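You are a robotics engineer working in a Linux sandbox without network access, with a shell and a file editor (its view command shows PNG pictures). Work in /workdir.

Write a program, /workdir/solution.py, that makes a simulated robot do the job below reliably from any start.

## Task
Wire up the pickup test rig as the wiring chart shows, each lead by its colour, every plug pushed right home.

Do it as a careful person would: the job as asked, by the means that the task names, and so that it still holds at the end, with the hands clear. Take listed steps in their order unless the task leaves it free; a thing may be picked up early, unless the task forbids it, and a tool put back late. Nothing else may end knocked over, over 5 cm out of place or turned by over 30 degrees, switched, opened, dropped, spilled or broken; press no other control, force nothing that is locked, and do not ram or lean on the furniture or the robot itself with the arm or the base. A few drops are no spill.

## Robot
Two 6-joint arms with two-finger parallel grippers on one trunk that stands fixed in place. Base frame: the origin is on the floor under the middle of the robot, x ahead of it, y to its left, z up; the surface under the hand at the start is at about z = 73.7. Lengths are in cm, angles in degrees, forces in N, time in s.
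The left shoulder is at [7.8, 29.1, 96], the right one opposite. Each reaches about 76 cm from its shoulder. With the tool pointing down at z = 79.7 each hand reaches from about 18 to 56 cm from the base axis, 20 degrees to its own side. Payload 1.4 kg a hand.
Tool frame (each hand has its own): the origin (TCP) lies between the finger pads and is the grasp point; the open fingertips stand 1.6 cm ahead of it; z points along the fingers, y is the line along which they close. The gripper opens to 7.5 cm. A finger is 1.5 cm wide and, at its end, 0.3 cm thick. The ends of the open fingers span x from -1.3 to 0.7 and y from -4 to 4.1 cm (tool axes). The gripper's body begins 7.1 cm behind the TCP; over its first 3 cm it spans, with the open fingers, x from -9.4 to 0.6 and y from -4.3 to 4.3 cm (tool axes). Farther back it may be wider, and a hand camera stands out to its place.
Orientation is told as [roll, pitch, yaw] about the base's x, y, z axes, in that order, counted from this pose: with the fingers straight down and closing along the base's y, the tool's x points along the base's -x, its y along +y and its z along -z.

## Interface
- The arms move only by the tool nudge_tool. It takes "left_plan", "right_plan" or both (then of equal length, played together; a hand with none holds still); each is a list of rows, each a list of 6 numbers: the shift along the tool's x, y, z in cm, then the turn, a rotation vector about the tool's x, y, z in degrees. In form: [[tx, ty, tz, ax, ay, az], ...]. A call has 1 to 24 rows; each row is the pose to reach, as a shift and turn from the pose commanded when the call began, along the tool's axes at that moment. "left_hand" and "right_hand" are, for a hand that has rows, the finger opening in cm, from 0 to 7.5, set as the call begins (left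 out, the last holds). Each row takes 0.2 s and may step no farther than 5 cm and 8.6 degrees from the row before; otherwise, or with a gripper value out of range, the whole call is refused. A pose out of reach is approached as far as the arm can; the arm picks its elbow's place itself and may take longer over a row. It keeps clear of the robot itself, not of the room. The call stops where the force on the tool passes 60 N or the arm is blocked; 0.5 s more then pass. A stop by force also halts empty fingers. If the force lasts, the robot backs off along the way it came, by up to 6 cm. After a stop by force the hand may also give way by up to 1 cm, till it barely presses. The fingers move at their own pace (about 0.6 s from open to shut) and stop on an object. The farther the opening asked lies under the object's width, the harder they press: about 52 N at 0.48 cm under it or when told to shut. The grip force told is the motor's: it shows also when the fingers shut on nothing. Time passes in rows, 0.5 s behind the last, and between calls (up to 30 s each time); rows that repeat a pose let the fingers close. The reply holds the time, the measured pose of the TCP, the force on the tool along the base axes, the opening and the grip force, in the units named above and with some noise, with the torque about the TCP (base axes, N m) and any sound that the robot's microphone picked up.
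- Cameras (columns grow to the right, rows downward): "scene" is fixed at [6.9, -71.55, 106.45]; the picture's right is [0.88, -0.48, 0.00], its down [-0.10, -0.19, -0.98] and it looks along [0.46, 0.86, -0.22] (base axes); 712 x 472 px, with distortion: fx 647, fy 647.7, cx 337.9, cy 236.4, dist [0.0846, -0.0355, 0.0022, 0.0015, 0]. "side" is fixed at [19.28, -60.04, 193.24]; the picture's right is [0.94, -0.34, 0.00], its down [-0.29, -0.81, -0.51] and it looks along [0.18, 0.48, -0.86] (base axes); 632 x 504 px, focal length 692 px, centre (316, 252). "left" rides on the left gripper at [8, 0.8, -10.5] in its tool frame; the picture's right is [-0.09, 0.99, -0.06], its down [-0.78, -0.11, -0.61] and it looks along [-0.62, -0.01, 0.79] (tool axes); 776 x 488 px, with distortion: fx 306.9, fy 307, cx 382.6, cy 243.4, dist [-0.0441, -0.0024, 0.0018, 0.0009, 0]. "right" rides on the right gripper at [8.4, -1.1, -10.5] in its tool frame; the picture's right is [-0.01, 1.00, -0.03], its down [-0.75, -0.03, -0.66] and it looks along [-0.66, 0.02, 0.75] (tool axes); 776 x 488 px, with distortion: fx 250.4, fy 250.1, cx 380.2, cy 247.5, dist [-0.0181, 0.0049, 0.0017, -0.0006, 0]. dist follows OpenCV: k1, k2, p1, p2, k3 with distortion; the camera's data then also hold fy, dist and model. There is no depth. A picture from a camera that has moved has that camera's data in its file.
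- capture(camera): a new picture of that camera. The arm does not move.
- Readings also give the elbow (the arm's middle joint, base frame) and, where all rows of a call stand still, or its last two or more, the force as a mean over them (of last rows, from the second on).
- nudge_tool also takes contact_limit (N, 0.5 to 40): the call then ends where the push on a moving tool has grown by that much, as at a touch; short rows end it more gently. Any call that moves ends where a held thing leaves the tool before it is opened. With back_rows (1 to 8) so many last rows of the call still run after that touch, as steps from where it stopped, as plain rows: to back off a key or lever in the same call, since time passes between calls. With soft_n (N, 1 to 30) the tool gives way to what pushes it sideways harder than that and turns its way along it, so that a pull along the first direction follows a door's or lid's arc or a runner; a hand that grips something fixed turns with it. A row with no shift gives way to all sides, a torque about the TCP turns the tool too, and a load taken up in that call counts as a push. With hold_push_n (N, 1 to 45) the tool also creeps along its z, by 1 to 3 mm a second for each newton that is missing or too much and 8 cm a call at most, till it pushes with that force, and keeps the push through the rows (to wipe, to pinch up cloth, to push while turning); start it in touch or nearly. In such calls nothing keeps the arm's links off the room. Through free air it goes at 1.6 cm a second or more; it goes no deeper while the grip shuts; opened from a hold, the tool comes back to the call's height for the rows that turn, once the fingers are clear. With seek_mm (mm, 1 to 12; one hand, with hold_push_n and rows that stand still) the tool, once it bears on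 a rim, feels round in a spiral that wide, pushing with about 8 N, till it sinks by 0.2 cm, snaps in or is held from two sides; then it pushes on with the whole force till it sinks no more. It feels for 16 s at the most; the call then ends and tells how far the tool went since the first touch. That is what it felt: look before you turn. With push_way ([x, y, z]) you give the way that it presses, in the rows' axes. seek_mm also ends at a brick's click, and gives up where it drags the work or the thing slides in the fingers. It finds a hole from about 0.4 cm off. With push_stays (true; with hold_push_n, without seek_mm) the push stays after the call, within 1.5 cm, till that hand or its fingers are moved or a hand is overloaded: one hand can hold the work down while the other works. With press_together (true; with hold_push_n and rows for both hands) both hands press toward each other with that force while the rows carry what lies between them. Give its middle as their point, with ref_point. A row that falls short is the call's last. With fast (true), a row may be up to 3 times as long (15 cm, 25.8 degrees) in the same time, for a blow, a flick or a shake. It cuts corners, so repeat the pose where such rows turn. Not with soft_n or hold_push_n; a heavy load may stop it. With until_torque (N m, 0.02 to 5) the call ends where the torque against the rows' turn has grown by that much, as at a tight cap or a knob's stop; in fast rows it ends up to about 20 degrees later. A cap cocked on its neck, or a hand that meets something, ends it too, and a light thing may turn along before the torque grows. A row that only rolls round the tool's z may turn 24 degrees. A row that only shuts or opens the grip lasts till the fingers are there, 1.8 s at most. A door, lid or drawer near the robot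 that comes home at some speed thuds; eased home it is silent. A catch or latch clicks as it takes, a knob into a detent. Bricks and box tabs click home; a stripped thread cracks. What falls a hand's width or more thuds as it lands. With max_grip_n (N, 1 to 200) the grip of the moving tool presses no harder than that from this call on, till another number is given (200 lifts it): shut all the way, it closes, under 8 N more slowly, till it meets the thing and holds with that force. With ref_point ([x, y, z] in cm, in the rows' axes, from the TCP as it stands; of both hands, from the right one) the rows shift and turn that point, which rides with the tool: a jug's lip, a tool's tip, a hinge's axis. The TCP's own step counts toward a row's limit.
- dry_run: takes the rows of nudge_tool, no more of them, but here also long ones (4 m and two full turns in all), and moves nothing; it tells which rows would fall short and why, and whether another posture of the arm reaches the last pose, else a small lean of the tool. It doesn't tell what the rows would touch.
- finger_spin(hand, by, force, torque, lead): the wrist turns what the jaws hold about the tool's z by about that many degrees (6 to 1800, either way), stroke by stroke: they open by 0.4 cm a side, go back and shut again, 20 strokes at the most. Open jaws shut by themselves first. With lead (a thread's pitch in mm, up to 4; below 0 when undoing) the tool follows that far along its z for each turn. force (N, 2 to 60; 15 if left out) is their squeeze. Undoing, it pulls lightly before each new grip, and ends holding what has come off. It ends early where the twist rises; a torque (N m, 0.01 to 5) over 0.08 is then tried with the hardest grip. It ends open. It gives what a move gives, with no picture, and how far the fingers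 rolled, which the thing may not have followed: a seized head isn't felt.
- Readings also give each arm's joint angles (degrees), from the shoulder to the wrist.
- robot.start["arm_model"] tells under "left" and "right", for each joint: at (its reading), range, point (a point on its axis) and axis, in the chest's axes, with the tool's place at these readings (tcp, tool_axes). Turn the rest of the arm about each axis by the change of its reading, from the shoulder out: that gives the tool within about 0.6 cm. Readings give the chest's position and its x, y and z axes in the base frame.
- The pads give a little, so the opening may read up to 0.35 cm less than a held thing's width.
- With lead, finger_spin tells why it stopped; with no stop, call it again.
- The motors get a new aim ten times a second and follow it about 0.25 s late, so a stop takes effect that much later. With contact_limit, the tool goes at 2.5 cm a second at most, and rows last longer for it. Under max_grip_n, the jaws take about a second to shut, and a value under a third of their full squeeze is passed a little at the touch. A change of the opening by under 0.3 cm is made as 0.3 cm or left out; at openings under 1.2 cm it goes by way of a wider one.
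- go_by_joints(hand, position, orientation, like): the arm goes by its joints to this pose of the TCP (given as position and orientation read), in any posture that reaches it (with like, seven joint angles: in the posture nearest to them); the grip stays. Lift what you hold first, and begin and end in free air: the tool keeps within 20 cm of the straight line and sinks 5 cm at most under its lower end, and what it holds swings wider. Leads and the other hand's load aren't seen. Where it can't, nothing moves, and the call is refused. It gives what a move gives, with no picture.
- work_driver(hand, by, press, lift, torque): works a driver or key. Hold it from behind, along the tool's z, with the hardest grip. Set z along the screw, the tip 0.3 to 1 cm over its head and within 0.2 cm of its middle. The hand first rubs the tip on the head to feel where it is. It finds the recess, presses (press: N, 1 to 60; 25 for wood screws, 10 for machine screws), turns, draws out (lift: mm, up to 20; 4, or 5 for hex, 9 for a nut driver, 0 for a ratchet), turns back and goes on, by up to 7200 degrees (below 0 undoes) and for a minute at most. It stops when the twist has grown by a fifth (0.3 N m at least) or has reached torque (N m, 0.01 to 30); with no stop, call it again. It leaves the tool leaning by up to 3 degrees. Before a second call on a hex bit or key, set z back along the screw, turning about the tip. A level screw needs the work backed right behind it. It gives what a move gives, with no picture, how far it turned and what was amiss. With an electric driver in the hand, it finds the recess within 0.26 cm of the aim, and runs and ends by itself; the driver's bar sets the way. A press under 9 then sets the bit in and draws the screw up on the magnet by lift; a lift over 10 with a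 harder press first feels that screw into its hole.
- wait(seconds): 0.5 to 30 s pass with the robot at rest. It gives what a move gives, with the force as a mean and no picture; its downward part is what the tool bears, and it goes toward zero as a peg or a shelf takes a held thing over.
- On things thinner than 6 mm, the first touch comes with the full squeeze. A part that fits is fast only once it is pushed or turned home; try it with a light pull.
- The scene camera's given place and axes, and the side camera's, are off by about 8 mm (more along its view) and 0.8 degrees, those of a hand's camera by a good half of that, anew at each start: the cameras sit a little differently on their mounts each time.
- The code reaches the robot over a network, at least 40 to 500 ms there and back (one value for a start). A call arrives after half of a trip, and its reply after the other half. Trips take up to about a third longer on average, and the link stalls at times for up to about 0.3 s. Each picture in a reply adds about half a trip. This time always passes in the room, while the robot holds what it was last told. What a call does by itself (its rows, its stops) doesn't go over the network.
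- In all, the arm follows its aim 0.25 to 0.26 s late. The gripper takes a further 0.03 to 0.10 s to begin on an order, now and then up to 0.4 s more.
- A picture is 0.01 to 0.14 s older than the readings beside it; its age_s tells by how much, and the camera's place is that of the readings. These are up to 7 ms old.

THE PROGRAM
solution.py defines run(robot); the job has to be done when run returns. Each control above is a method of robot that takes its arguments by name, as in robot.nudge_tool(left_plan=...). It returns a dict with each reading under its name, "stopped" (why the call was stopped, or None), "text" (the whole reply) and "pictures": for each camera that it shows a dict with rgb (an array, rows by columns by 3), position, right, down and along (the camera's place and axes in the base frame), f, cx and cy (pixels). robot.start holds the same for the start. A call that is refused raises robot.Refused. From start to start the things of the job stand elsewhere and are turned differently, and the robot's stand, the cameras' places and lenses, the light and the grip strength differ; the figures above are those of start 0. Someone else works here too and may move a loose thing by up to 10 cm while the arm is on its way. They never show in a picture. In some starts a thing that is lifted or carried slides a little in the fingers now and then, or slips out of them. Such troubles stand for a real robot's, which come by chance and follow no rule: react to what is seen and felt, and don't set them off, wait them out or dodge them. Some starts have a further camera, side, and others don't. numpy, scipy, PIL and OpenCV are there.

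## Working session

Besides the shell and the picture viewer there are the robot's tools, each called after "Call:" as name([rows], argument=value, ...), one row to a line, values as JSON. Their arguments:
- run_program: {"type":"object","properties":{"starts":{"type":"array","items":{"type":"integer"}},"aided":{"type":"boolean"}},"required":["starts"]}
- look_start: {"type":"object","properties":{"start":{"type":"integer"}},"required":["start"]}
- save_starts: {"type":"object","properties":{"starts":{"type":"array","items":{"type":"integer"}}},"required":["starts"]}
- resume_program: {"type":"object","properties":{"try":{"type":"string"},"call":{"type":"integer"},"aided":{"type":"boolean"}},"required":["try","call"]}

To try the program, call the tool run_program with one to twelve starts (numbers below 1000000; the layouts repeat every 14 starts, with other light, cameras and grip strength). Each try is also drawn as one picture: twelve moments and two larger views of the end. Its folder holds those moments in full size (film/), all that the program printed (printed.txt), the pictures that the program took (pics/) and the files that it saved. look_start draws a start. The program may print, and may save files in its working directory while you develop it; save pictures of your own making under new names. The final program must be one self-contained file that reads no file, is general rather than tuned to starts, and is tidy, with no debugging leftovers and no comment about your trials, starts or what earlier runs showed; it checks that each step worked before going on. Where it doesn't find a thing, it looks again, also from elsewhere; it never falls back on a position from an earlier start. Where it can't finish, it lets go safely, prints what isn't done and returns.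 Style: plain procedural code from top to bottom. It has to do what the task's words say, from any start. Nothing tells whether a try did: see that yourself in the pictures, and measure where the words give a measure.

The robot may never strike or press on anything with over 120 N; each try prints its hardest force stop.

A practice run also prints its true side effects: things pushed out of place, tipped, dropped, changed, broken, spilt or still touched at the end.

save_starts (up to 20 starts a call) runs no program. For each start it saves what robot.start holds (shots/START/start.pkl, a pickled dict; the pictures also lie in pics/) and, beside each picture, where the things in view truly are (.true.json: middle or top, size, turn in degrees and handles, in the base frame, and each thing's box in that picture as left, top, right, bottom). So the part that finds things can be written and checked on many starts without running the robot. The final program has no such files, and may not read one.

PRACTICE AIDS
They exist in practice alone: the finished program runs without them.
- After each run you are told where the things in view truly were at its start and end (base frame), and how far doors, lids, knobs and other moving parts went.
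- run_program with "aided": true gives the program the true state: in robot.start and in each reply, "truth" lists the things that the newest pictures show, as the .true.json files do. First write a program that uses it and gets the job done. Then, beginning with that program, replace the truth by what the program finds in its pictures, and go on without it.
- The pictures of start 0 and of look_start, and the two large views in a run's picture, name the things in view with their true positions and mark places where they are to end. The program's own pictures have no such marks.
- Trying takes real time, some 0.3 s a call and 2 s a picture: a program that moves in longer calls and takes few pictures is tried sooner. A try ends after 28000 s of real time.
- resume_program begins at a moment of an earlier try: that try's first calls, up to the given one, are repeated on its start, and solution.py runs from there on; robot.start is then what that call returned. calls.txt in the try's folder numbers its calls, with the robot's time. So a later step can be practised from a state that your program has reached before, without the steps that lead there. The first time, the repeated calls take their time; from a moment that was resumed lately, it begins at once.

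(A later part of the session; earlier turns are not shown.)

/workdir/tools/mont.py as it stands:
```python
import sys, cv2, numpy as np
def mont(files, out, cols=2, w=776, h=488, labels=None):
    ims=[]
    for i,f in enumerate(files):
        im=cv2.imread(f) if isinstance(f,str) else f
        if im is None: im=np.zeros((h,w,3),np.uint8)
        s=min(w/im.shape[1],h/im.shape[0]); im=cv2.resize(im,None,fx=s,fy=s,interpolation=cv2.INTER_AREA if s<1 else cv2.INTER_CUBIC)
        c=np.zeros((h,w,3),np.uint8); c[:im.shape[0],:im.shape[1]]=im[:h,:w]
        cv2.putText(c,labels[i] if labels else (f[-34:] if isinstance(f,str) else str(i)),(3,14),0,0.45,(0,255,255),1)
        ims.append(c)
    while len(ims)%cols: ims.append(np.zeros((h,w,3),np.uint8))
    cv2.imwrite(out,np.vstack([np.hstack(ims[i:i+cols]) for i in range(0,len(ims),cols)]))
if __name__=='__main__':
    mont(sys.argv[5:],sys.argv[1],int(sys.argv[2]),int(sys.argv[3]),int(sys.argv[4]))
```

View /workdir/view/a.png

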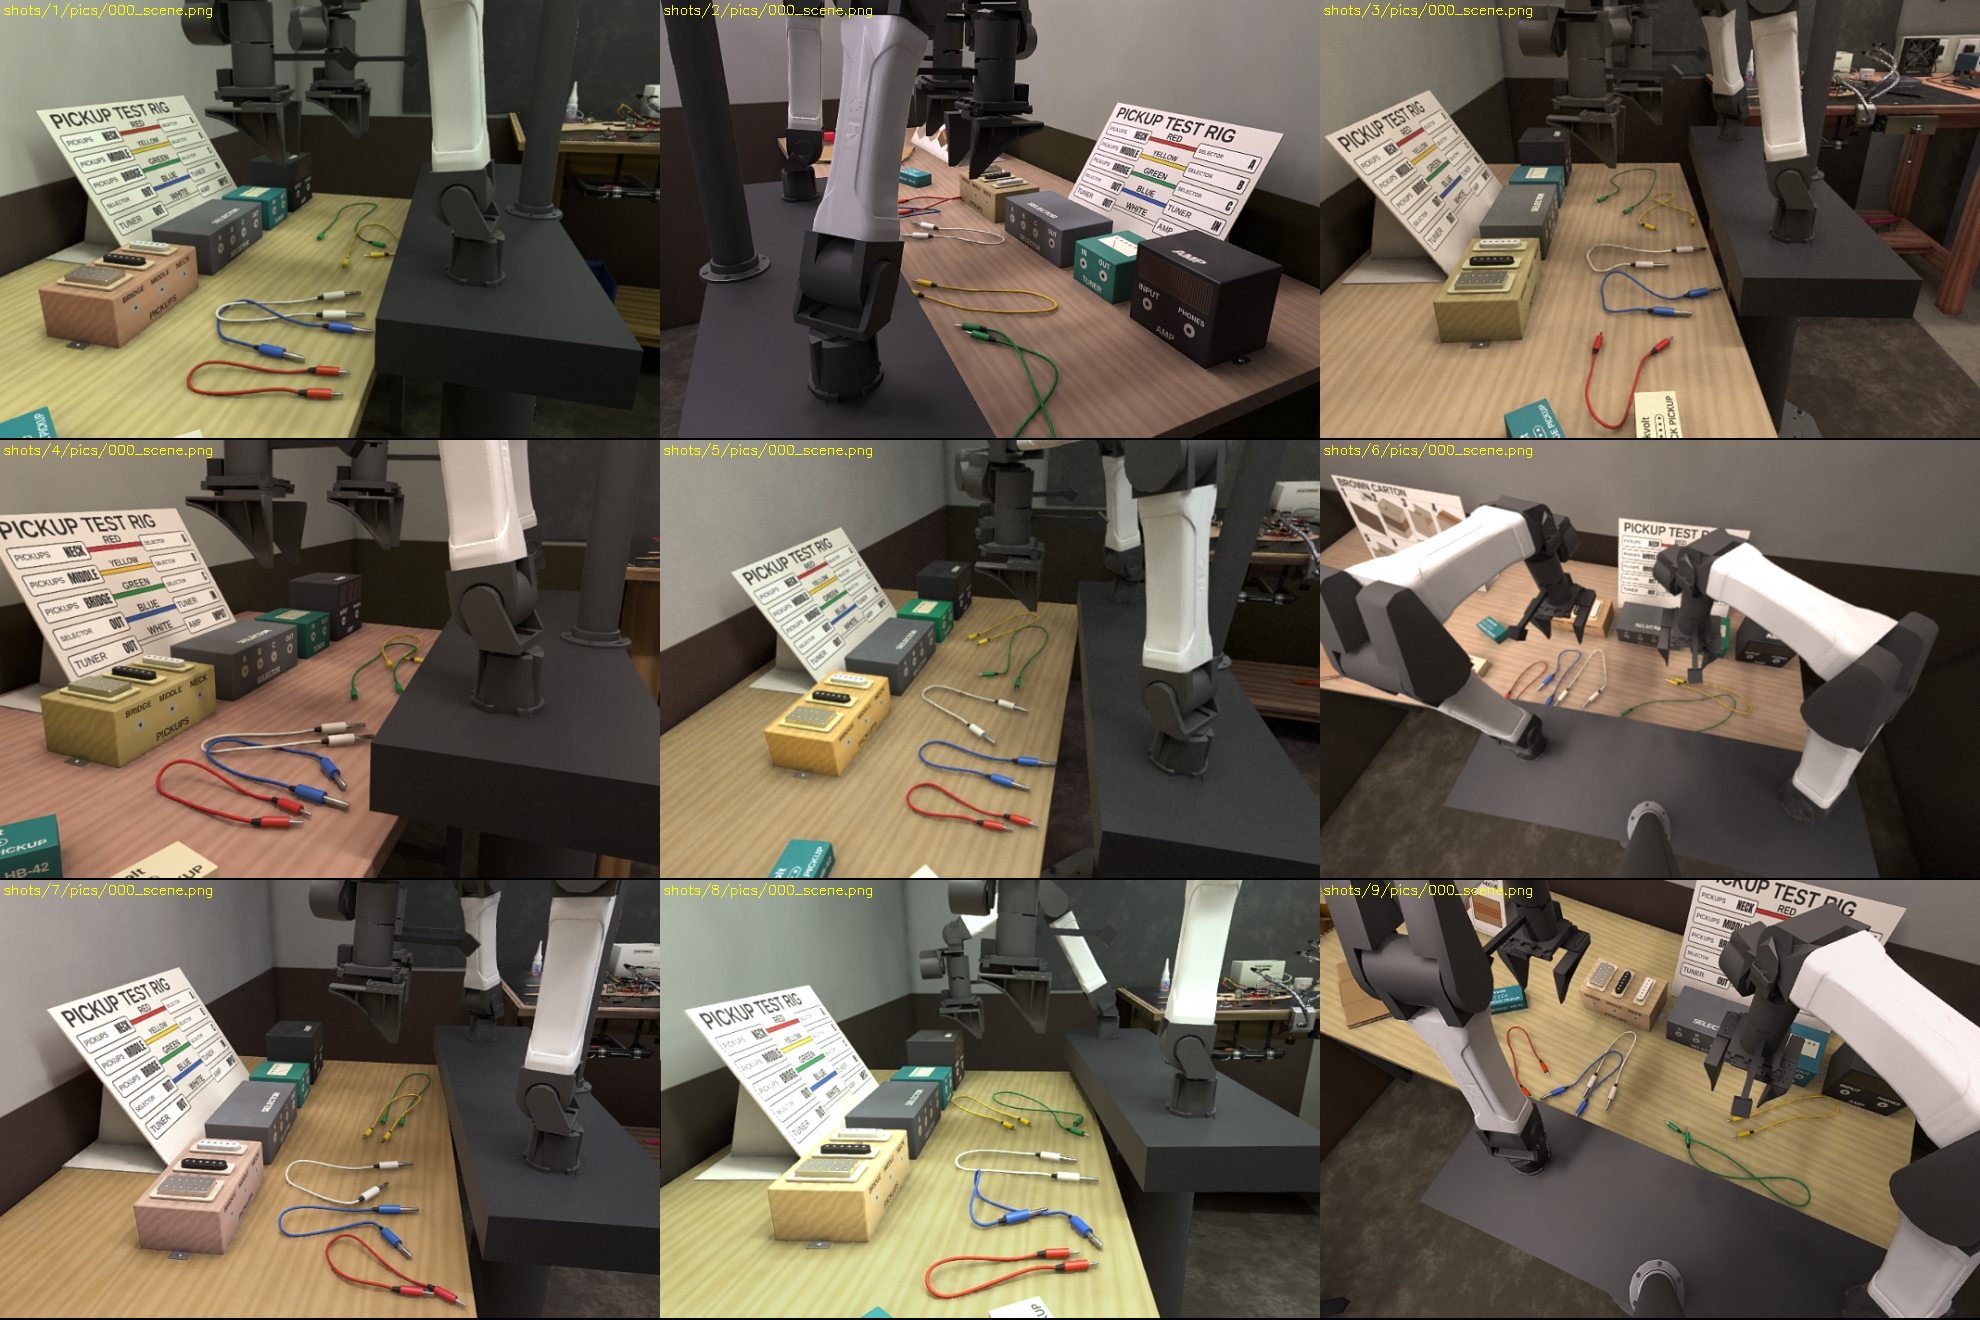

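```bash
cd /workdir; python3 tools/mont.py view/a.png 3 660 440 shots/{10,11,12,13,14,15,16,17,18}/pics/000_scene.png
python3 - <<'E'
import json,glob
for s in range(20):
    seen={}
    for f in glob.glob(f'shots/{s}/pics/*.true.json'):
        for t in json.load(open(f))['things']:
            seen[(t['name'],tuple(t['centre']))]=t
    print(s, ' | '.join(f"{t['name'][:1]} {t['centre'][0]:.0f},{t['centre'][1]:.0f},{t['centre'][2]:.1f} y{t['yaw']:.0f} t{t['tilt']}" for k,t in sorted(seen.items()) if 'plug' in k[0]), set(tuple(t['size']) for k,t in seen.items() if 'plug' in k[0]), set(k[0] for k in seen if 'plug' not in k[0] and 'lead' not in k[0]))
E
```

```text
0 b 25,32,74.4 y107 t90 | b 31,30,74.4 y48 t90 | g 37,1,74.2 y39 t90 | g 37,-2,74.2 y-116 t90 | r 21,38,74.3 y91 t93 | r 23,42,74.2 y79 t90 | w 28,18,74.4 y61 t90 | w 30,22,74.4 y60 t90 | y 34,-13,74.2 y55 t90 | y 43,-11,74.2 y9 t90 {(1.1, 1.1, 5.2), (1.4, 1.4, 7.4)} set()
1 b 22,28,75.3 y90 t90 | b 30,36,75.3 y81 t90 | g 23,-7,75.2 y-119 t90 | g 36,-9,75.2 y1 t90 | r 22,43,75.2 y100 t90 | r 22,38,75.2 y98 t91 | w 24,24,75.3 y103 t90 | w 26,18,75.3 y119 t90 | y 22,-1,75.2 y-67 t90 | y 27,5,75.2 y6 t90 {(1.1, 1.1, 5.2), (1.4, 1.4, 7.4)} {'cream pickup box'}
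2 b 18,40,75.2 y91 t90 | b 21,50,75.2 y73 t90 | g 26,-10,75.0 y-128 t90 | g 27,-13,75.0 y43 t90 | r 29,44,75.0 y97 t90 | r 30,52,75.0 y98 t90 | w 28,28,75.2 y63 t90 | w 31,33,75.2 y41 t90 | y 21,4,75.0 y40 t90 | y 24,6,75.0 y45 t90 {(1.1, 1.1, 5.2), (1.4, 1.4, 7.4)} set()
3 b 20,29,74.0 y111 t90 | b 26,35,74.0 y84 t90 | g 34,-7,73.8 y-29 t90 | g 41,-14,73.8 y-33 t90 | r 27,43,73.8 y139 t90 | r 37,43,73.8 y173 t90 | w 21,13,74.0 y98 t90 | w 29,20,74.0 y89 t90 | y 19,-1,73.8 y-7 t90 | y 28,3,73.8 y60 t90 {(1.1, 1.1, 5.2), (1.4, 1.4, 7.4)} {'cream pickup box'}
4 b 24,35,74.6 y79 t90 | b 24,29,74.6 y41 t90 | g 23,-2,74.5 y19 t90 | g 29,3,74.5 y19 t90 | r 26,37,74.5 y74 t90 | r 26,40,74.5 y108 t90 | w 25,20,74.6 y123 t90 | w 28,16,74.6 y123 t90 | y 22,-20,74.5 y-94 t89 | y 28,-15,74.5 y23 t90 {(1.1, 1.1, 5.2), (1.4, 1.4, 7.4)} {'cream pickup box'}
5 b 24,22,75.6 y91 t90 | b 28,27,75.6 y76 t90 | g 29,-3,75.4 y-2 t90 | g 36,-6,75.4 y-74 t90 | r 26,34,75.5 y79 t93 | r 29,36,75.4 y86 t90 | w 30,6,75.6 y70 t90 | w 34,16,75.6 y51 t90 | y 40,-22,75.4 y-39 t90 | y 43,-25,75.4 y-37 t90 {(1.1, 1.1, 5.2), (1.4, 1.4, 7.4)} set()
6 b 18,36,75.7 y82 t90 | b 26,39,75.7 y64 t90 | g 16,6,75.5 y2 t90 | g 20,12,75.5 y41 t90 | r 16,47,75.6 y74 t93 | r 18,49,75.5 y84 t90 | w 21,32,75.7 y72 t90 | w 23,23,75.7 y59 t90 | y 33,-1,75.5 y-11 t90 | y 34,-3,75.5 y-2 t90 {(1.1, 1.1, 5.2), (1.4, 1.4, 7.4)} {'cream pickup box'}
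7 b 26,27,74.0 y96 t90 | b 26,34,74.0 y37 t90 | g 25,-6,73.8 y-10 t90 | g 29,-6,73.8 y-10 t90 | r 20,44,73.8 y59 t91 | r 24,43,73.8 y87 t90 | w 27,13,74.0 y104 t90 | w 30,22,74.0 y-44 t90 | y 28,2,73.8 y-17 t90 | y 32,0,73.8 y-17 t90 {(1.1, 1.1, 5.2), (1.4, 1.4, 7.4)} set()
8 b 24,46,75.4 y-158 t90 | b 32,42,75.5 y-77 t91 | g 19,6,75.3 y-29 t90 | g 20,12,75.3 y-136 t90 | r 26,53,75.3 y99 t90 | r 28,50,75.3 y94 t90 | w 23,31,75.4 y77 t90 | w 25,24,75.4 y68 t90 | y 30,6,75.3 y30 t90 | y 33,8,75.3 y34 t90 {(1.1, 1.1, 5.2), (1.4, 1.4, 7.4)} set()
9 b 20,31,74.0 y86 t90 | b 22,39,74.0 y50 t90 | g 25,5,73.9 y-64 t90 | g 26,9,73.9 y-179 t87 | r 20,45,73.9 y154 t90 | r 28,45,73.9 y145 t90 | w 27,26,74.0 y97 t90 | w 28,32,74.0 y92 t90 | y 31,-7,73.9 y38 t90 | y 34,-4,73.9 y38 t90 {(1.1, 1.1, 5.2), (1.4, 1.4, 7.4)} {'teal pickup box'}
10 b 35,34,74.1 y41 t90 | b 46,25,74.1 y19 t90 | g 28,-31,74.0 y-106 t90 | g 32,-31,73.9 y173 t90 | r 31,16,73.9 y91 t90 | r 31,20,73.9 y92 t90 | w 40,13,74.1 y-124 t90 | w 42,10,74.1 y77 t90 | y 33,-13,73.9 y-22 t90 | y 36,-15,73.9 y-22 t90 {(1.1, 1.1, 5.2), (1.4, 1.4, 7.4)} {'cream pickup box'}
11 b 20,37,75.7 y115 t90 | b 24,36,75.7 y103 t90 | g 22,-6,75.5 y32 t90 | g 28,-6,75.5 y-3 t90 | r 31,48,75.5 y123 t90 | r 34,44,75.6 y132 t91 | w 28,23,75.7 y116 t90 | w 29,17,75.7 y88 t90 | y 32,-2,75.5 y-9 t90 | y 34,-0,75.5 y-18 t90 {(1.1, 1.1, 5.2), (1.4, 1.4, 7.4)} set()
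12 b 19,34,75.3 y124 t90 | b 26,38,75.3 y164 t91 | g 25,-3,75.2 y72 t90 | g 28,4,75.2 y-24 t90 | r 24,46,75.2 y94 t90 | r 24,44,75.2 y83 t90 | w 24,25,75.3 y83 t90 | w 26,30,75.3 y59 t90 | y 35,0,75.2 y-18 t90 | y 37,-7,75.2 y1 t90 {(1.1, 1.1, 5.2), (1.4, 1.4, 7.4)} set()
13 b 21,46,74.0 y93 t90 | b 21,42,74.0 y94 t90 | g 23,1,73.8 y13 t90 | g 27,2,73.8 y13 t90 | r 29,51,73.8 y72 t89 | r 34,51,73.8 y133 t90 | w 28,29,74.0 y100 t90 | w 28,38,74.0 y98 t90 | y 21,-9,73.8 y20 t90 | y 34,-4,73.8 y-36 t90 {(1.1, 1.1, 5.2), (1.4, 1.4, 7.4)} set()
14 b 25,32,74.4 y108 t90 | b 31,30,74.4 y48 t90 | g 37,1,74.2 y38 t90 | g 37,-2,74.2 y-116 t90 | r 21,38,74.3 y91 t93 | r 23,42,74.2 y80 t90 | w 28,18,74.4 y61 t90 | w 30,22,74.4 y60 t90 | y 34,-13,74.2 y54 t90 | y 43,-10,74.2 y8 t90 {(1.1, 1.1, 5.2), (1.4, 1.4, 7.4)} set()
15 b 22,28,75.3 y90 t90 | b 30,36,75.3 y81 t90 | g 23,-7,75.2 y-119 t90 | g 36,-9,75.2 y1 t90 | r 22,43,75.2 y100 t90 | r 22,38,75.2 y98 t91 | w 24,24,75.3 y105 t90 | w 26,18,75.3 y119 t90 | y 22,-1,75.2 y-66 t90 | y 27,5,75.2 y5 t90 {(1.1, 1.1, 5.2), (1.4, 1.4, 7.4)} {'cream pickup box'}
16 b 18,40,75.2 y90 t90 | b 21,50,75.2 y71 t90 | g 26,-10,75.0 y-127 t90 | g 27,-13,75.0 y43 t90 | r 29,44,75.0 y95 t90 | r 31,52,75.0 y114 t90 | w 28,28,75.2 y64 t90 | w 31,34,75.2 y35 t90 | y 21,4,75.0 y40 t90 | y 24,6,75.0 y45 t90 {(1.1, 1.1, 5.2), (1.4, 1.4, 7.4)} {'cream pickup box'}
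17 b 20,29,74.0 y112 t90 | b 26,35,74.0 y87 t90 | g 34,-7,73.8 y-31 t90 | g 41,-14,73.8 y-35 t90 | r 27,43,73.8 y137 t90 | r 37,43,73.8 y170 t90 | w 21,13,74.0 y102 t90 | w 30,20,74.0 y93 t90 | y 21,-4,73.9 y-31 t90 | y 28,3,73.9 y72 t90 {(1.1, 1.1, 5.2), (1.4, 1.4, 7.4)} {'cream pickup box'}
18 b 24,35,74.6 y82 t90 | b 25,29,74.6 y37 t90 | g 23,-2,74.5 y18 t90 | g 29,3,74.5 y19 t90 | r 26,37,74.5 y72 t90 | r 26,40,74.5 y108 t90 | w 25,20,74.6 y123 t90 | w 28,16,74.6 y123 t90 | y 22,-20,74.5 y-93 t89 | y 28,-15,74.5 y23 t90 {(1.1, 1.1, 5.2), (1.4, 1.4, 7.4)} {'cream pickup box'}
19 b 24,22,75.6 y89 t90 | b 28,27,75.6 y76 t90 | g 29,-3,75.4 y-2 t90 | g 36,-6,75.4 y-74 t90 | r 26,34,75.5 y79 t93 | r 29,36,75.4 y85 t90 | w 30,6,75.6 y70 t90 | w 34,16,75.6 y51 t90 | y 40,-22,75.4 y-39 t90 | y 43,-25,75.4 y-37 t90 {(1.1, 1.1, 5.2), (1.4, 1.4, 7.4)} {'cream pickup box'}
```

View /workdir/view/a.png

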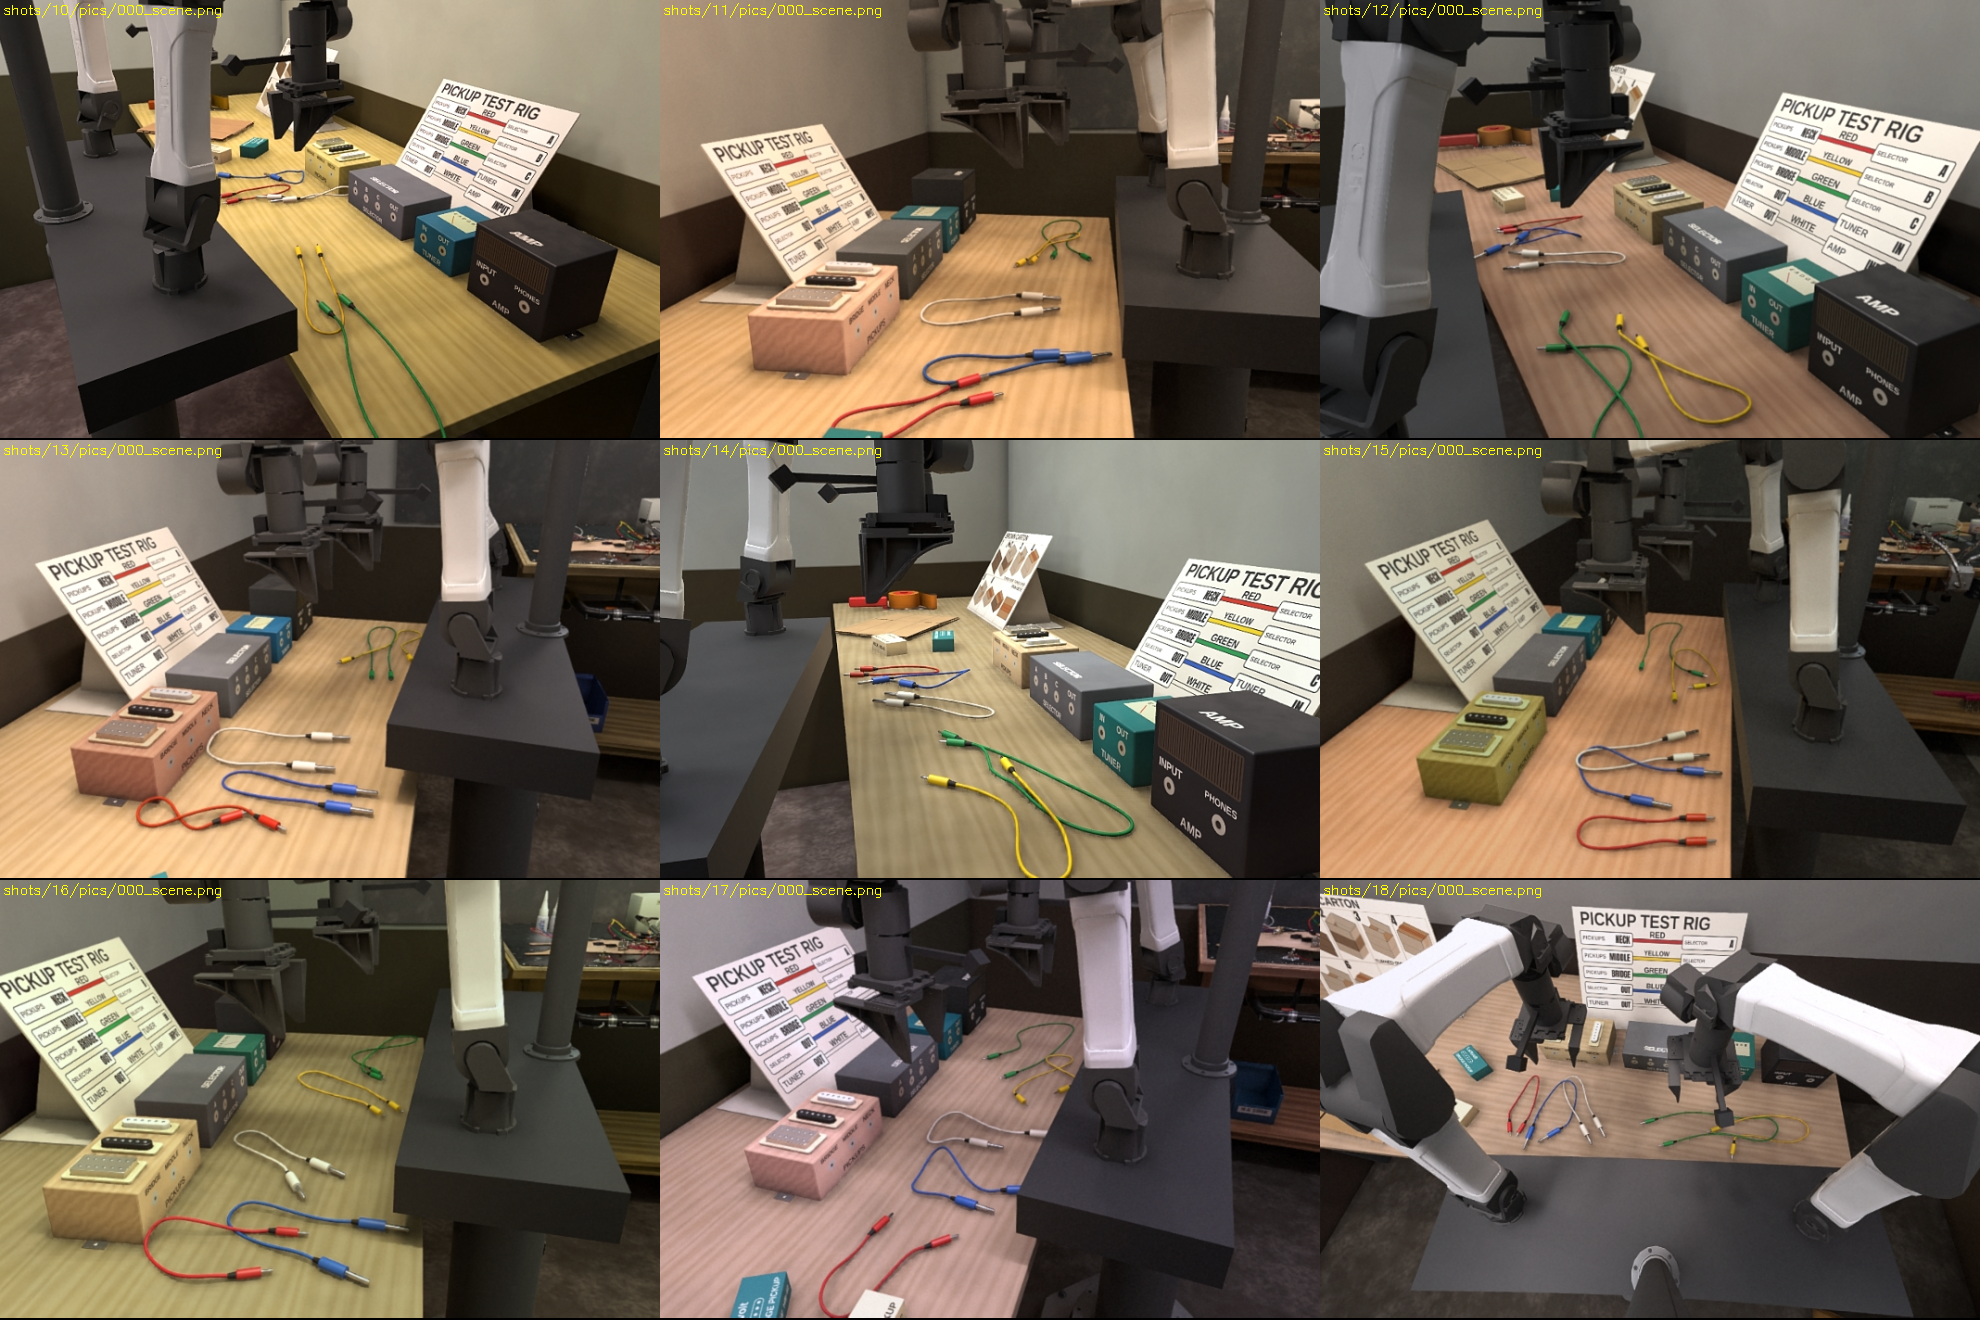

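Call:
look_start(start=2)

```text
time_s: 0.0
left_position: [30.1, 25.78, 99.34]
left_orientation: [0.3, -0.4, 0.0]
left_force: [0.2, 0.6, 0.0]
left_torque: [-0.02, -0.02, -0.01]
left_gripper_width: 7.5
left_gripper_force: 0.1
left_joint angles: [8.6, 3.2, 0.0, 98.2, 78.3, 90.3, 8.6]
left_elbow: [9.39, 29.49, 122.42]
right_position: [26.86, -4.4, 99.47]
right_orientation: [0.3, 0.2, 0.2]
right_force: [0.4, 0.4, 0.3]
right_torque: [-0.02, 0.03, 0.02]
right_gripper_width: 7.5
right_gripper_force: 0.0
right_joint angles: [45.2, 19.6, 0.0, 78.3, 82.1, 89.6, 45.0]
right_elbow: [13.63, -22.33, 120.9]
chest position: [0.0, -0.01, 95.99]
chest axes: [[1.0, -0.0002, 0.0], [0.0002, 1.0, 0.0], [0.0, 0.0, 1.0]]
pictures: runs/002_start2/pics/000_scene.png, runs/002_start2/pics/000_right.png, runs/002_start2/pics/000_left.png, runs/002_start2/pics/000_side.png
```

```bash
cd /workdir; python3 tools/mont.py view/a.png 2 776 488 shots/{8,13,4}/pics/000_{left,right}.png
```

```text
(no output)
```

View /workdir/view/a.png

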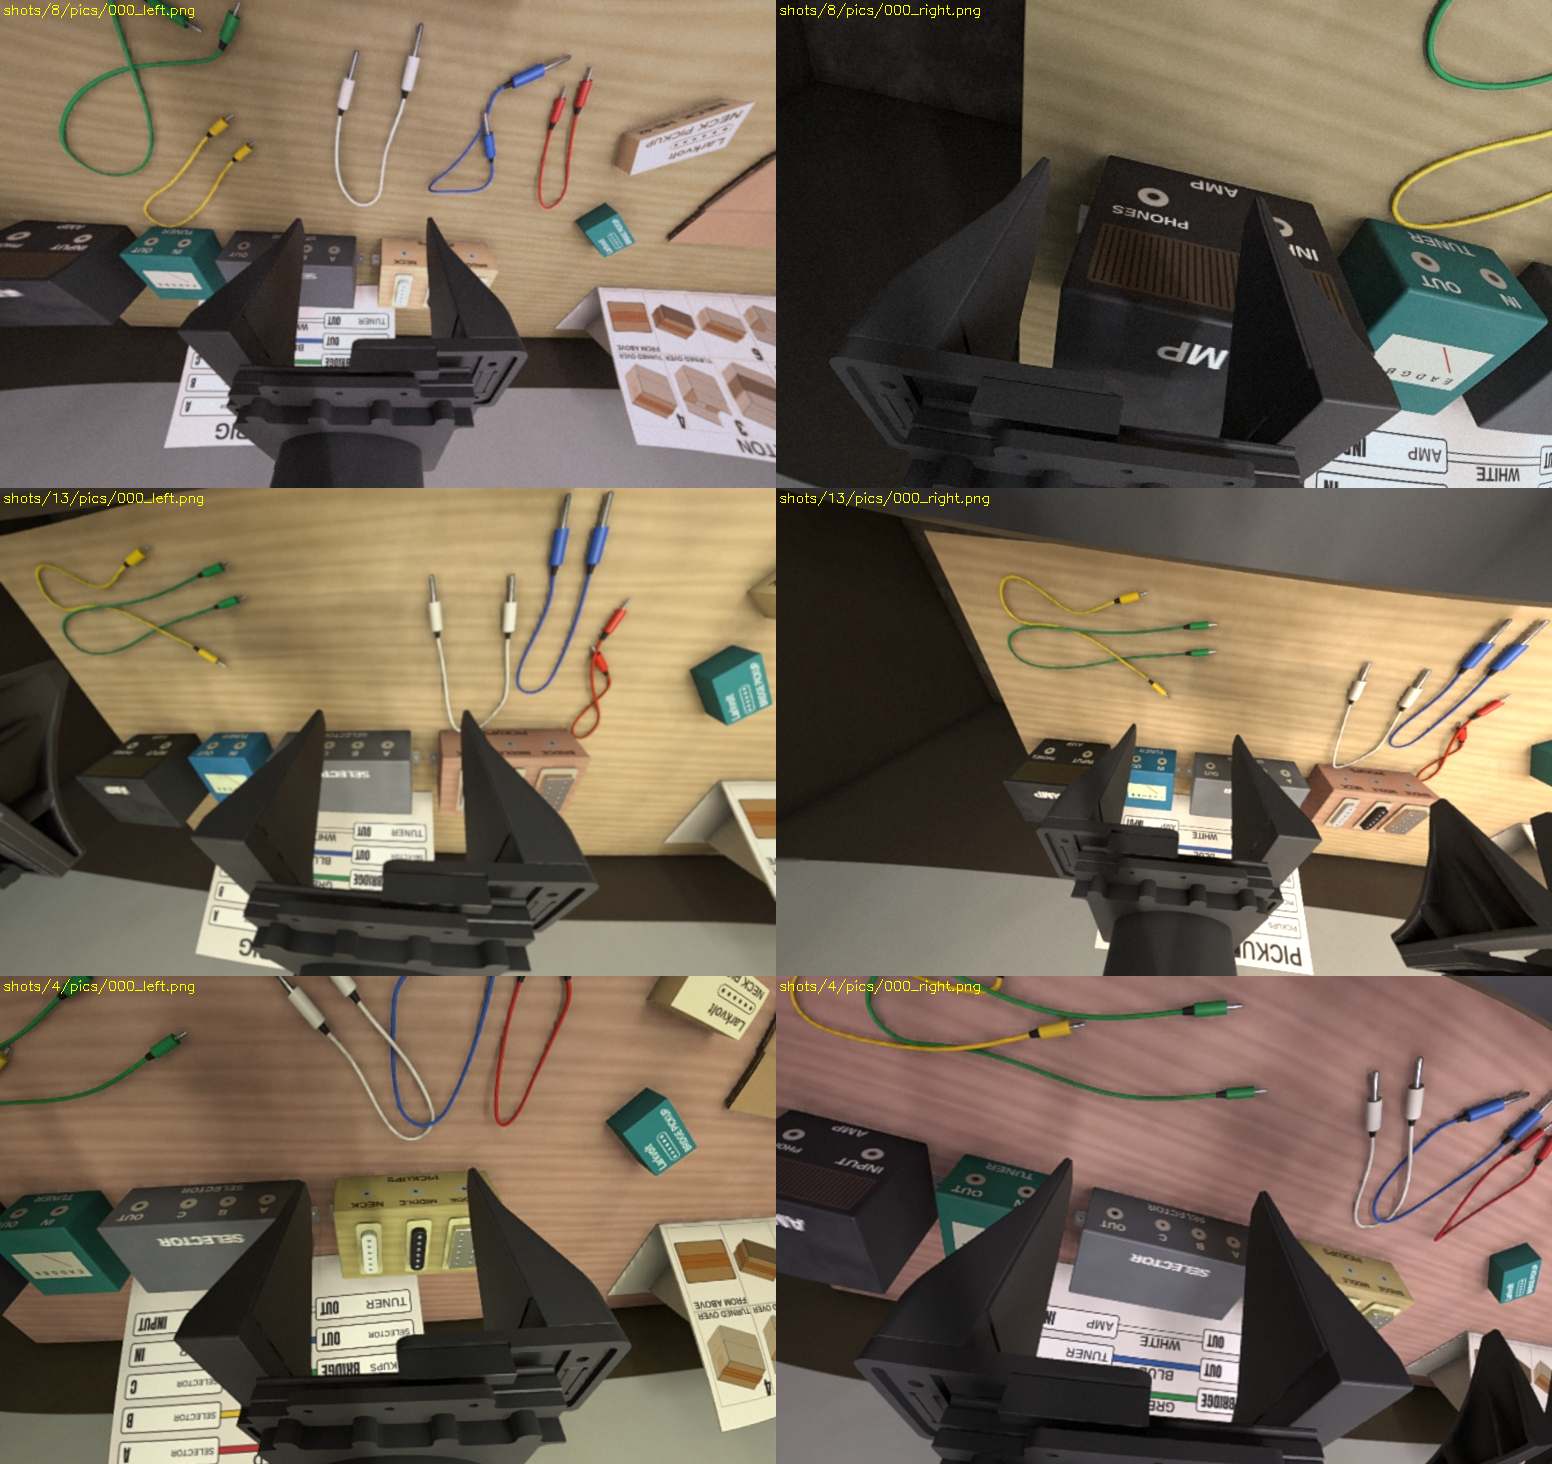

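```bash
cd /workdir; ls -R runs | head -30; python3 tools/mont.py view/a.png 2 900 600 runs/002_start2/pics/000_{scene,side,left,right}.png; python3 -c "
import cv2
im=cv2.imread('shots/4/pics/000_scene.png')[0:170,150:520]; im2=cv2.imread('shots/14/pics/000_scene.png')[0:170,80:450]
import numpy as np
cv2.imwrite('view/b.png',cv2.resize(np.vstack([im,im2]),None,fx=3,fy=3,interpolation=cv2.INTER_CUBIC))"; pip list 2>/dev/null | head -60
```

```text
runs:
002_start2

runs/002_start2:
pics

runs/002_start2/pics:
000_left.json
000_left.png
000_right.json
000_right.png
000_scene.json
000_scene.png
000_side.json
000_side.png
```

View /workdir/view/a.png

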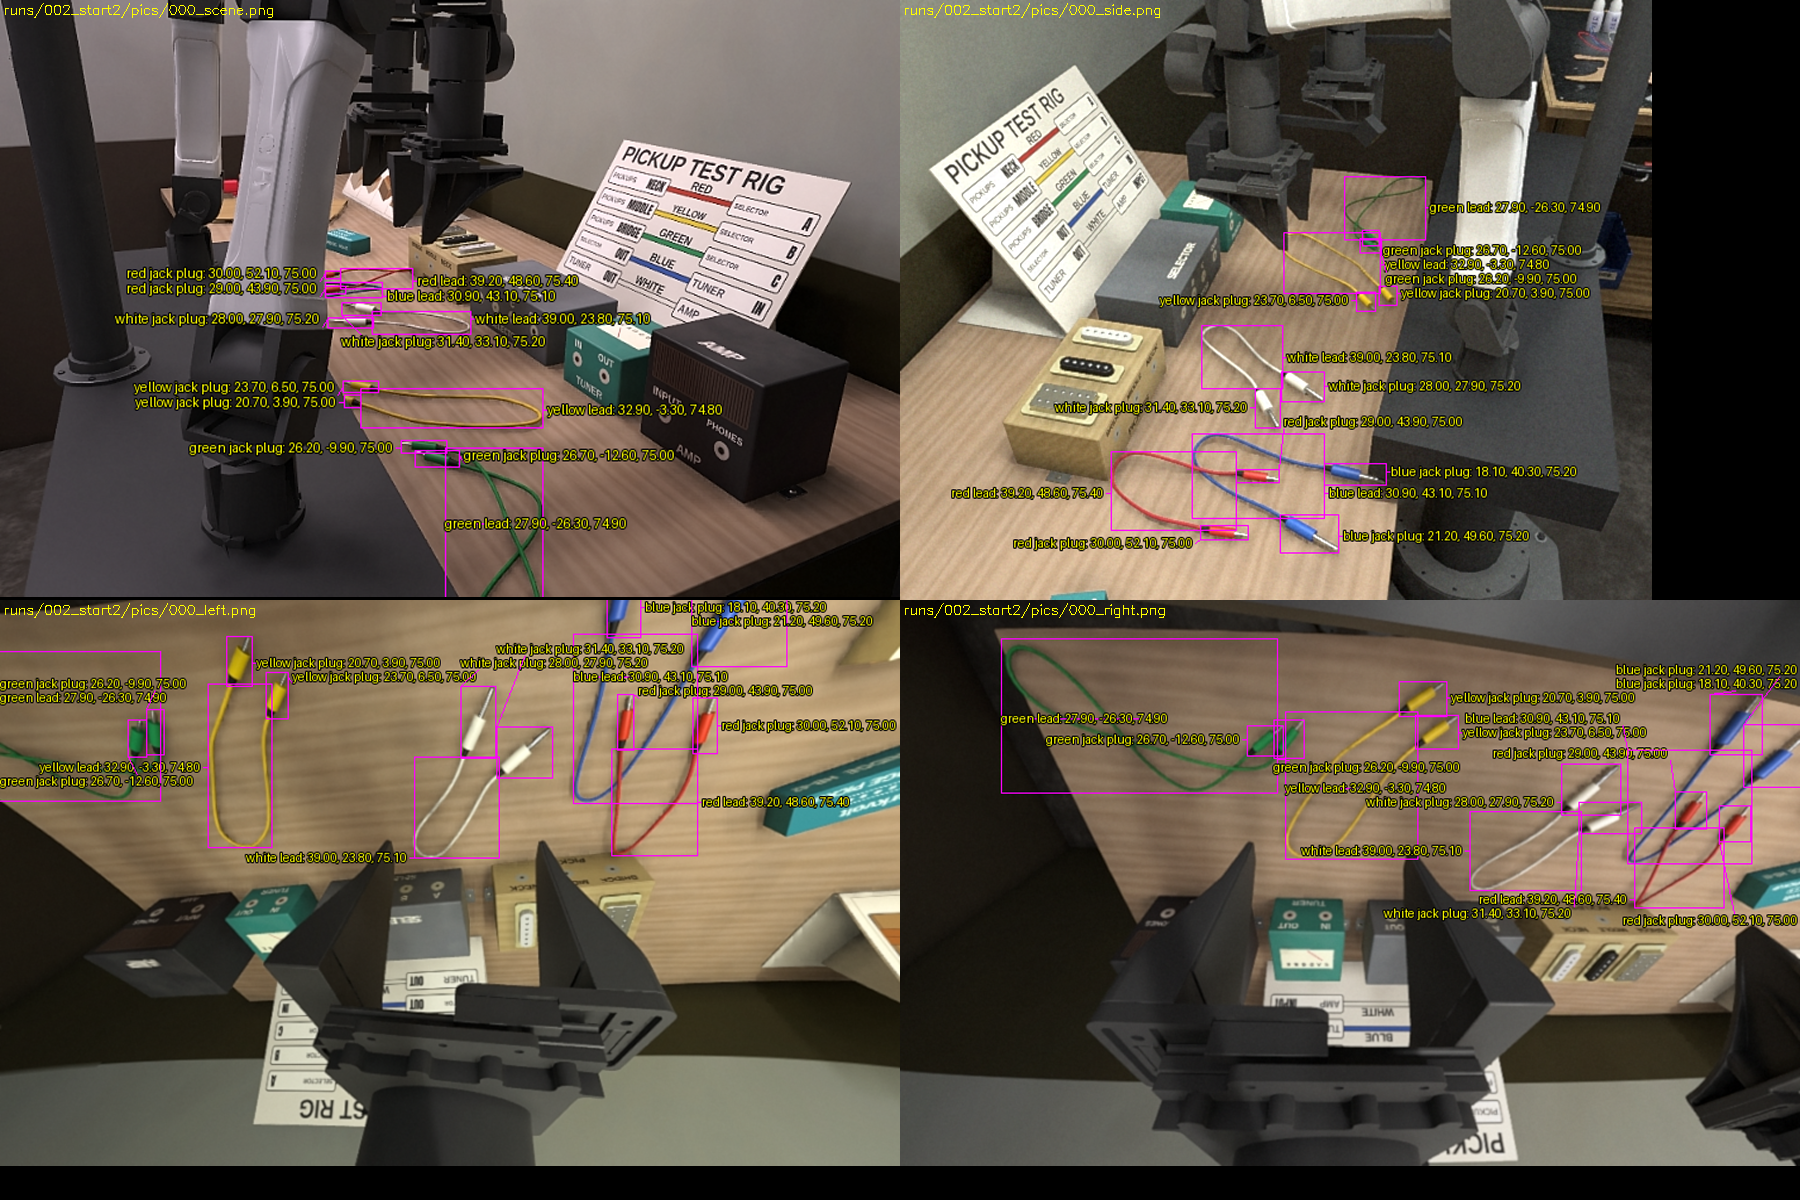

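View /workdir/view/b.png

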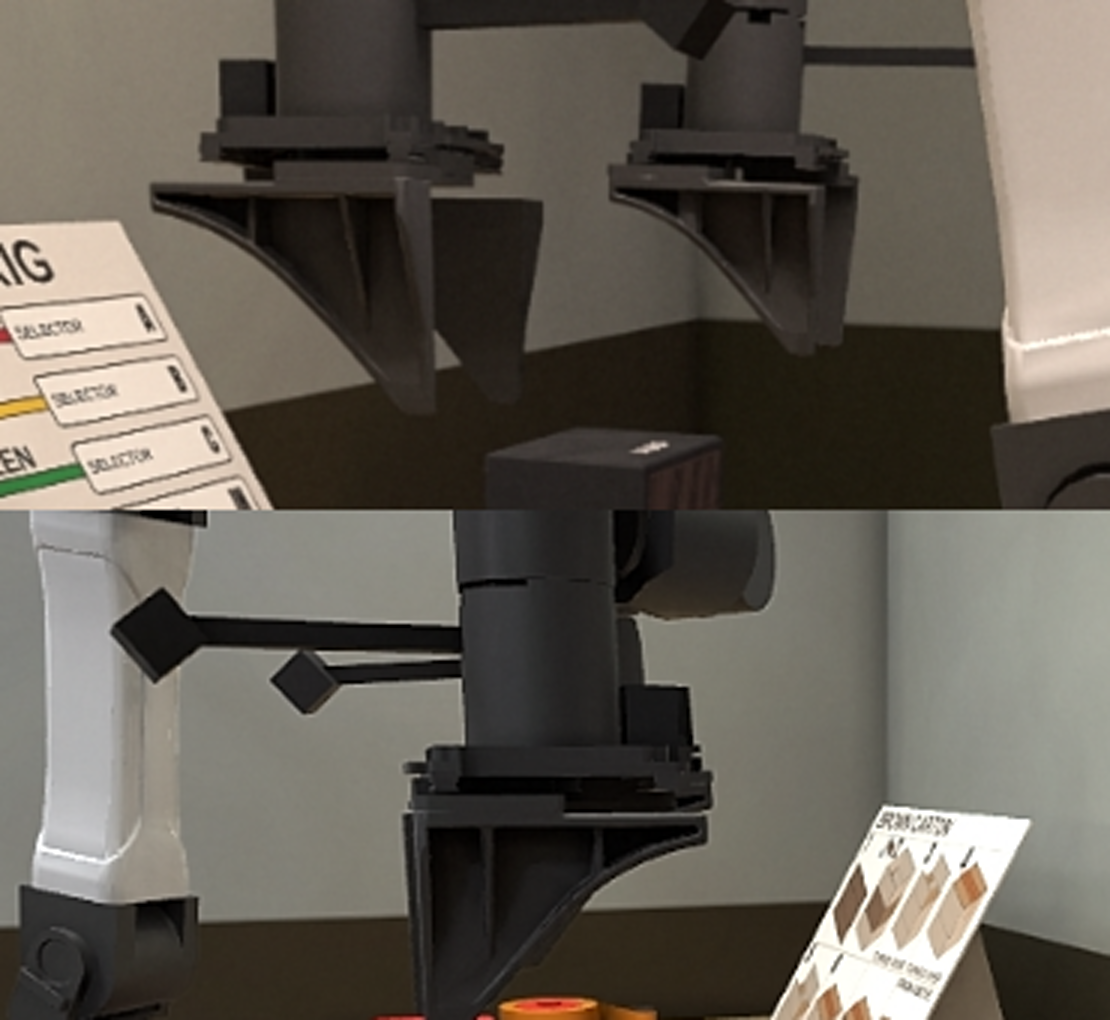

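```bash
cd /workdir; mkdir -p src exp; cat > exp/base.py <<'E'
import time, pickle
import numpy as np, cv2
from scipy.spatial.transform import Rotation as Rot
R0=np.diag([-1.,1,-1])
J=[0,1,3,4,5,6]
def pose(R,p):
    T=np.eye(4);T[:3,:3]=R;T[:3,3]=p;return T
def rv(v): return cv2.Rodrigues(np.asarray(v,float))[0]
def lg(R): return Rot.from_matrix(R).as_rotvec()
def tool(p,yaw=0,pitch=0,roll=0):
    return pose(Rot.from_euler('ZXY',[yaw,roll,-pitch],degrees=True).as_matrix()@R0,p)
def read_pose(r,h):
    return pose(Rot.from_euler('xyz',r[h+'_orientation'],degrees=True).as_matrix()@R0,r[h+'_position'])
def arm(start,h):
    m=start['arm_model'][h]; c=np.array(start['chest position'])
    ax=np.array(m['axis'])[J]; ax/=np.linalg.norm(ax,axis=1)[:,None]
    u,_,vt=np.linalg.svd(np.array(m['tool_axes']).T)
    return dict(at=np.radians(m['at'])[J],lim=np.radians(m['range'])[J],pt=np.array(m['point'])[J]+c,ax=ax,T=pose(u@vt,np.array(m['tcp'])+c))
def fk(a,q):
    R=np.eye(3);p=np.zeros(3);A=[];P=[]
    for i in range(6):
        A.append(R@a['ax'][i]);P.append(R@a['pt'][i]+p)
        R=R@rv(a['ax'][i]*(q[i]-a['at'][i]));p=P[-1]-R@a['pt'][i]
    T=pose(R,p)@a['T'];A=np.array(A);P=np.array(P)
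    return T,np.vstack([np.cross(A,T[:3,3]-P).T,A.T]),P
def ik(a,T,q):
    q=np.array(q,float);W=np.array([1,1,1,20,20,20.])
    for _ in range(60):
        C,Jc,_=fk(a,q);e=np.r_[T[:3,3]-C[:3,3],lg(T[:3,:3]@C[:3,:3].T)]*W
        if np.abs(e).max()<1e-3: return q
        Jw=Jc*W[:,None];d=np.linalg.solve(Jw.T@Jw+.05*np.eye(6),Jw.T@e);q+=d*min(1,.4/np.abs(d).max())
    return None
def joints(r,h): return np.radians(r[h+'_joint angles'])[J]
S={}
LOG=[]
def init(robot):
    S['robot']=robot;S['r']=robot.start
    for h in('left','right'):
        S[h]=read_pose(robot.start,h)
        if 'arm_model' in robot.start: S['arm'+h]=arm(robot.start,h)
    LOG.append(dict(tag='start',r=strip(robot.start)))
def strip(r):
    r=dict(r);r['pictures']={c:{k:v for k,v in p.items() if k!='rgb'} for c,p in r.get('pictures',{}).items()};return r
def go(h,T,hold=0,step=3.,turn=7.,tag='',quiet=False,**kw):
    C=S[h];D=np.linalg.inv(C)@T;w=lg(D[:3,:3])
    n=int(max(1,np.ceil(np.linalg.norm(D[:3,3])/step),np.ceil(np.degrees(np.linalg.norm(w))/turn)))
    Ts=[C@pose(rv(w*k/n),D[:3,3]*k/n) for k in range(1,n+1)]+[T]*hold
    if 'grip' in kw: kw[h+'_hand']=kw.pop('grip')
    while Ts:
        part,Ts=Ts[:24],Ts[24:];rows=[]
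        for X in part:
            D=np.linalg.inv(S[h])@X;rows.append([float(v) for v in np.r_[D[:3,3],np.degrees(lg(D[:3,:3]))]])
        t=time.time();r=S['robot'].nudge_tool(**{h+'_plan':rows},**kw);S[h]=part[-1];S['r']=r
        LOG.append(dict(tag=tag,h=h,cmd=S[h].copy(),r=strip(r),kw=kw))
        M=read_pose(r,h)
        if not quiet: print(tag,h,'t',r['time_s'],'cmd',S[h][:3,3].round(2),'err',(M[:3,3]-S[h][:3,3]).round(2),np.degrees(lg(M[:3,:3]@S[h][:3,:3].T)).round(1),'F',r[h+'_force'],'w',r[h+'_gripper_width'],r['stopped'],list(r.get('pictures',{})),'%.1fs'%(time.time()-t))
        if r['stopped']: print(r['text']);break
    return r
def cap(c,tag=''):
    t=time.time();r=S['robot'].capture(camera=c);LOG.append(dict(tag=tag,cap=c,r=strip(r)));S['r']=r
    cv2.imwrite(f'c{len(LOG)-1:03d}_{c}.png',r['pictures'][c]['rgb'][...,::-1])
    return r
def save(): pickle.dump(LOG,open('log.pkl','wb'))
E
cat exp/base.py - > solution.py <<'E'
def run(robot):
    init(robot)
    try:
        r=go('left',S['left'],grip=1.1,hold=3);print(r['text']); r=cap('left'); print(r['text'],r.keys())
        go('left',S['left'],grip=0,hold=3);cap('left')
        go('left',S['left'],grip=4,hold=3);cap('left')
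        go('right',tool([30,-30,98]))
        for y in (30,20,10,0):
            go('left',tool([42,y,84],0,30),grip=7.5);cap('left')
        T=tool([42,10,84],0,30);go('left',T)
        for ax in range(3):
            for d in (1,1,1,1,1,-1,-1,-1,-1,-1):
                T=T.copy();T[ax,3]+=0.2*d;go('left',T,tag='step')
        r=robot.wait(seconds=2);print(r['text'])
        go('left',tool([35,12,90],0,0))
        go('right',tool([39,-2,84],90,30));cap('right');cap('left')
        go('right',tool([36,-10,90],0,30));
        go('left',tool([30,30,98],0,0))
        for y in (0,-10,-20):
            go('right',tool([45,y,84],0,30),grip=7.5);cap('right')
        for p,yaw,pi in (([16,30,76],0,0),([16,30,76],0,30),([16,30,76],0,-20),([16,10,76],0,0),([16,10,76],90,0),([16,10,76],90,30),([10,48,76],0,0),([30,20,76],150,30)):
            go('left',tool([30,p[1],84],min(yaw,60),pi))
            D=np.linalg.inv(S['left'])@tool(p,yaw,pi);row=np.r_[D[:3,3],np.degrees(lg(D[:3,:3]))]
            r=robot.dry_run(left_plan=[[float(v) for v in row*k/14] for k in range(1,15)]);print(p,yaw,pi,r)
    finally: save()
E
```

```text
(no output)
```

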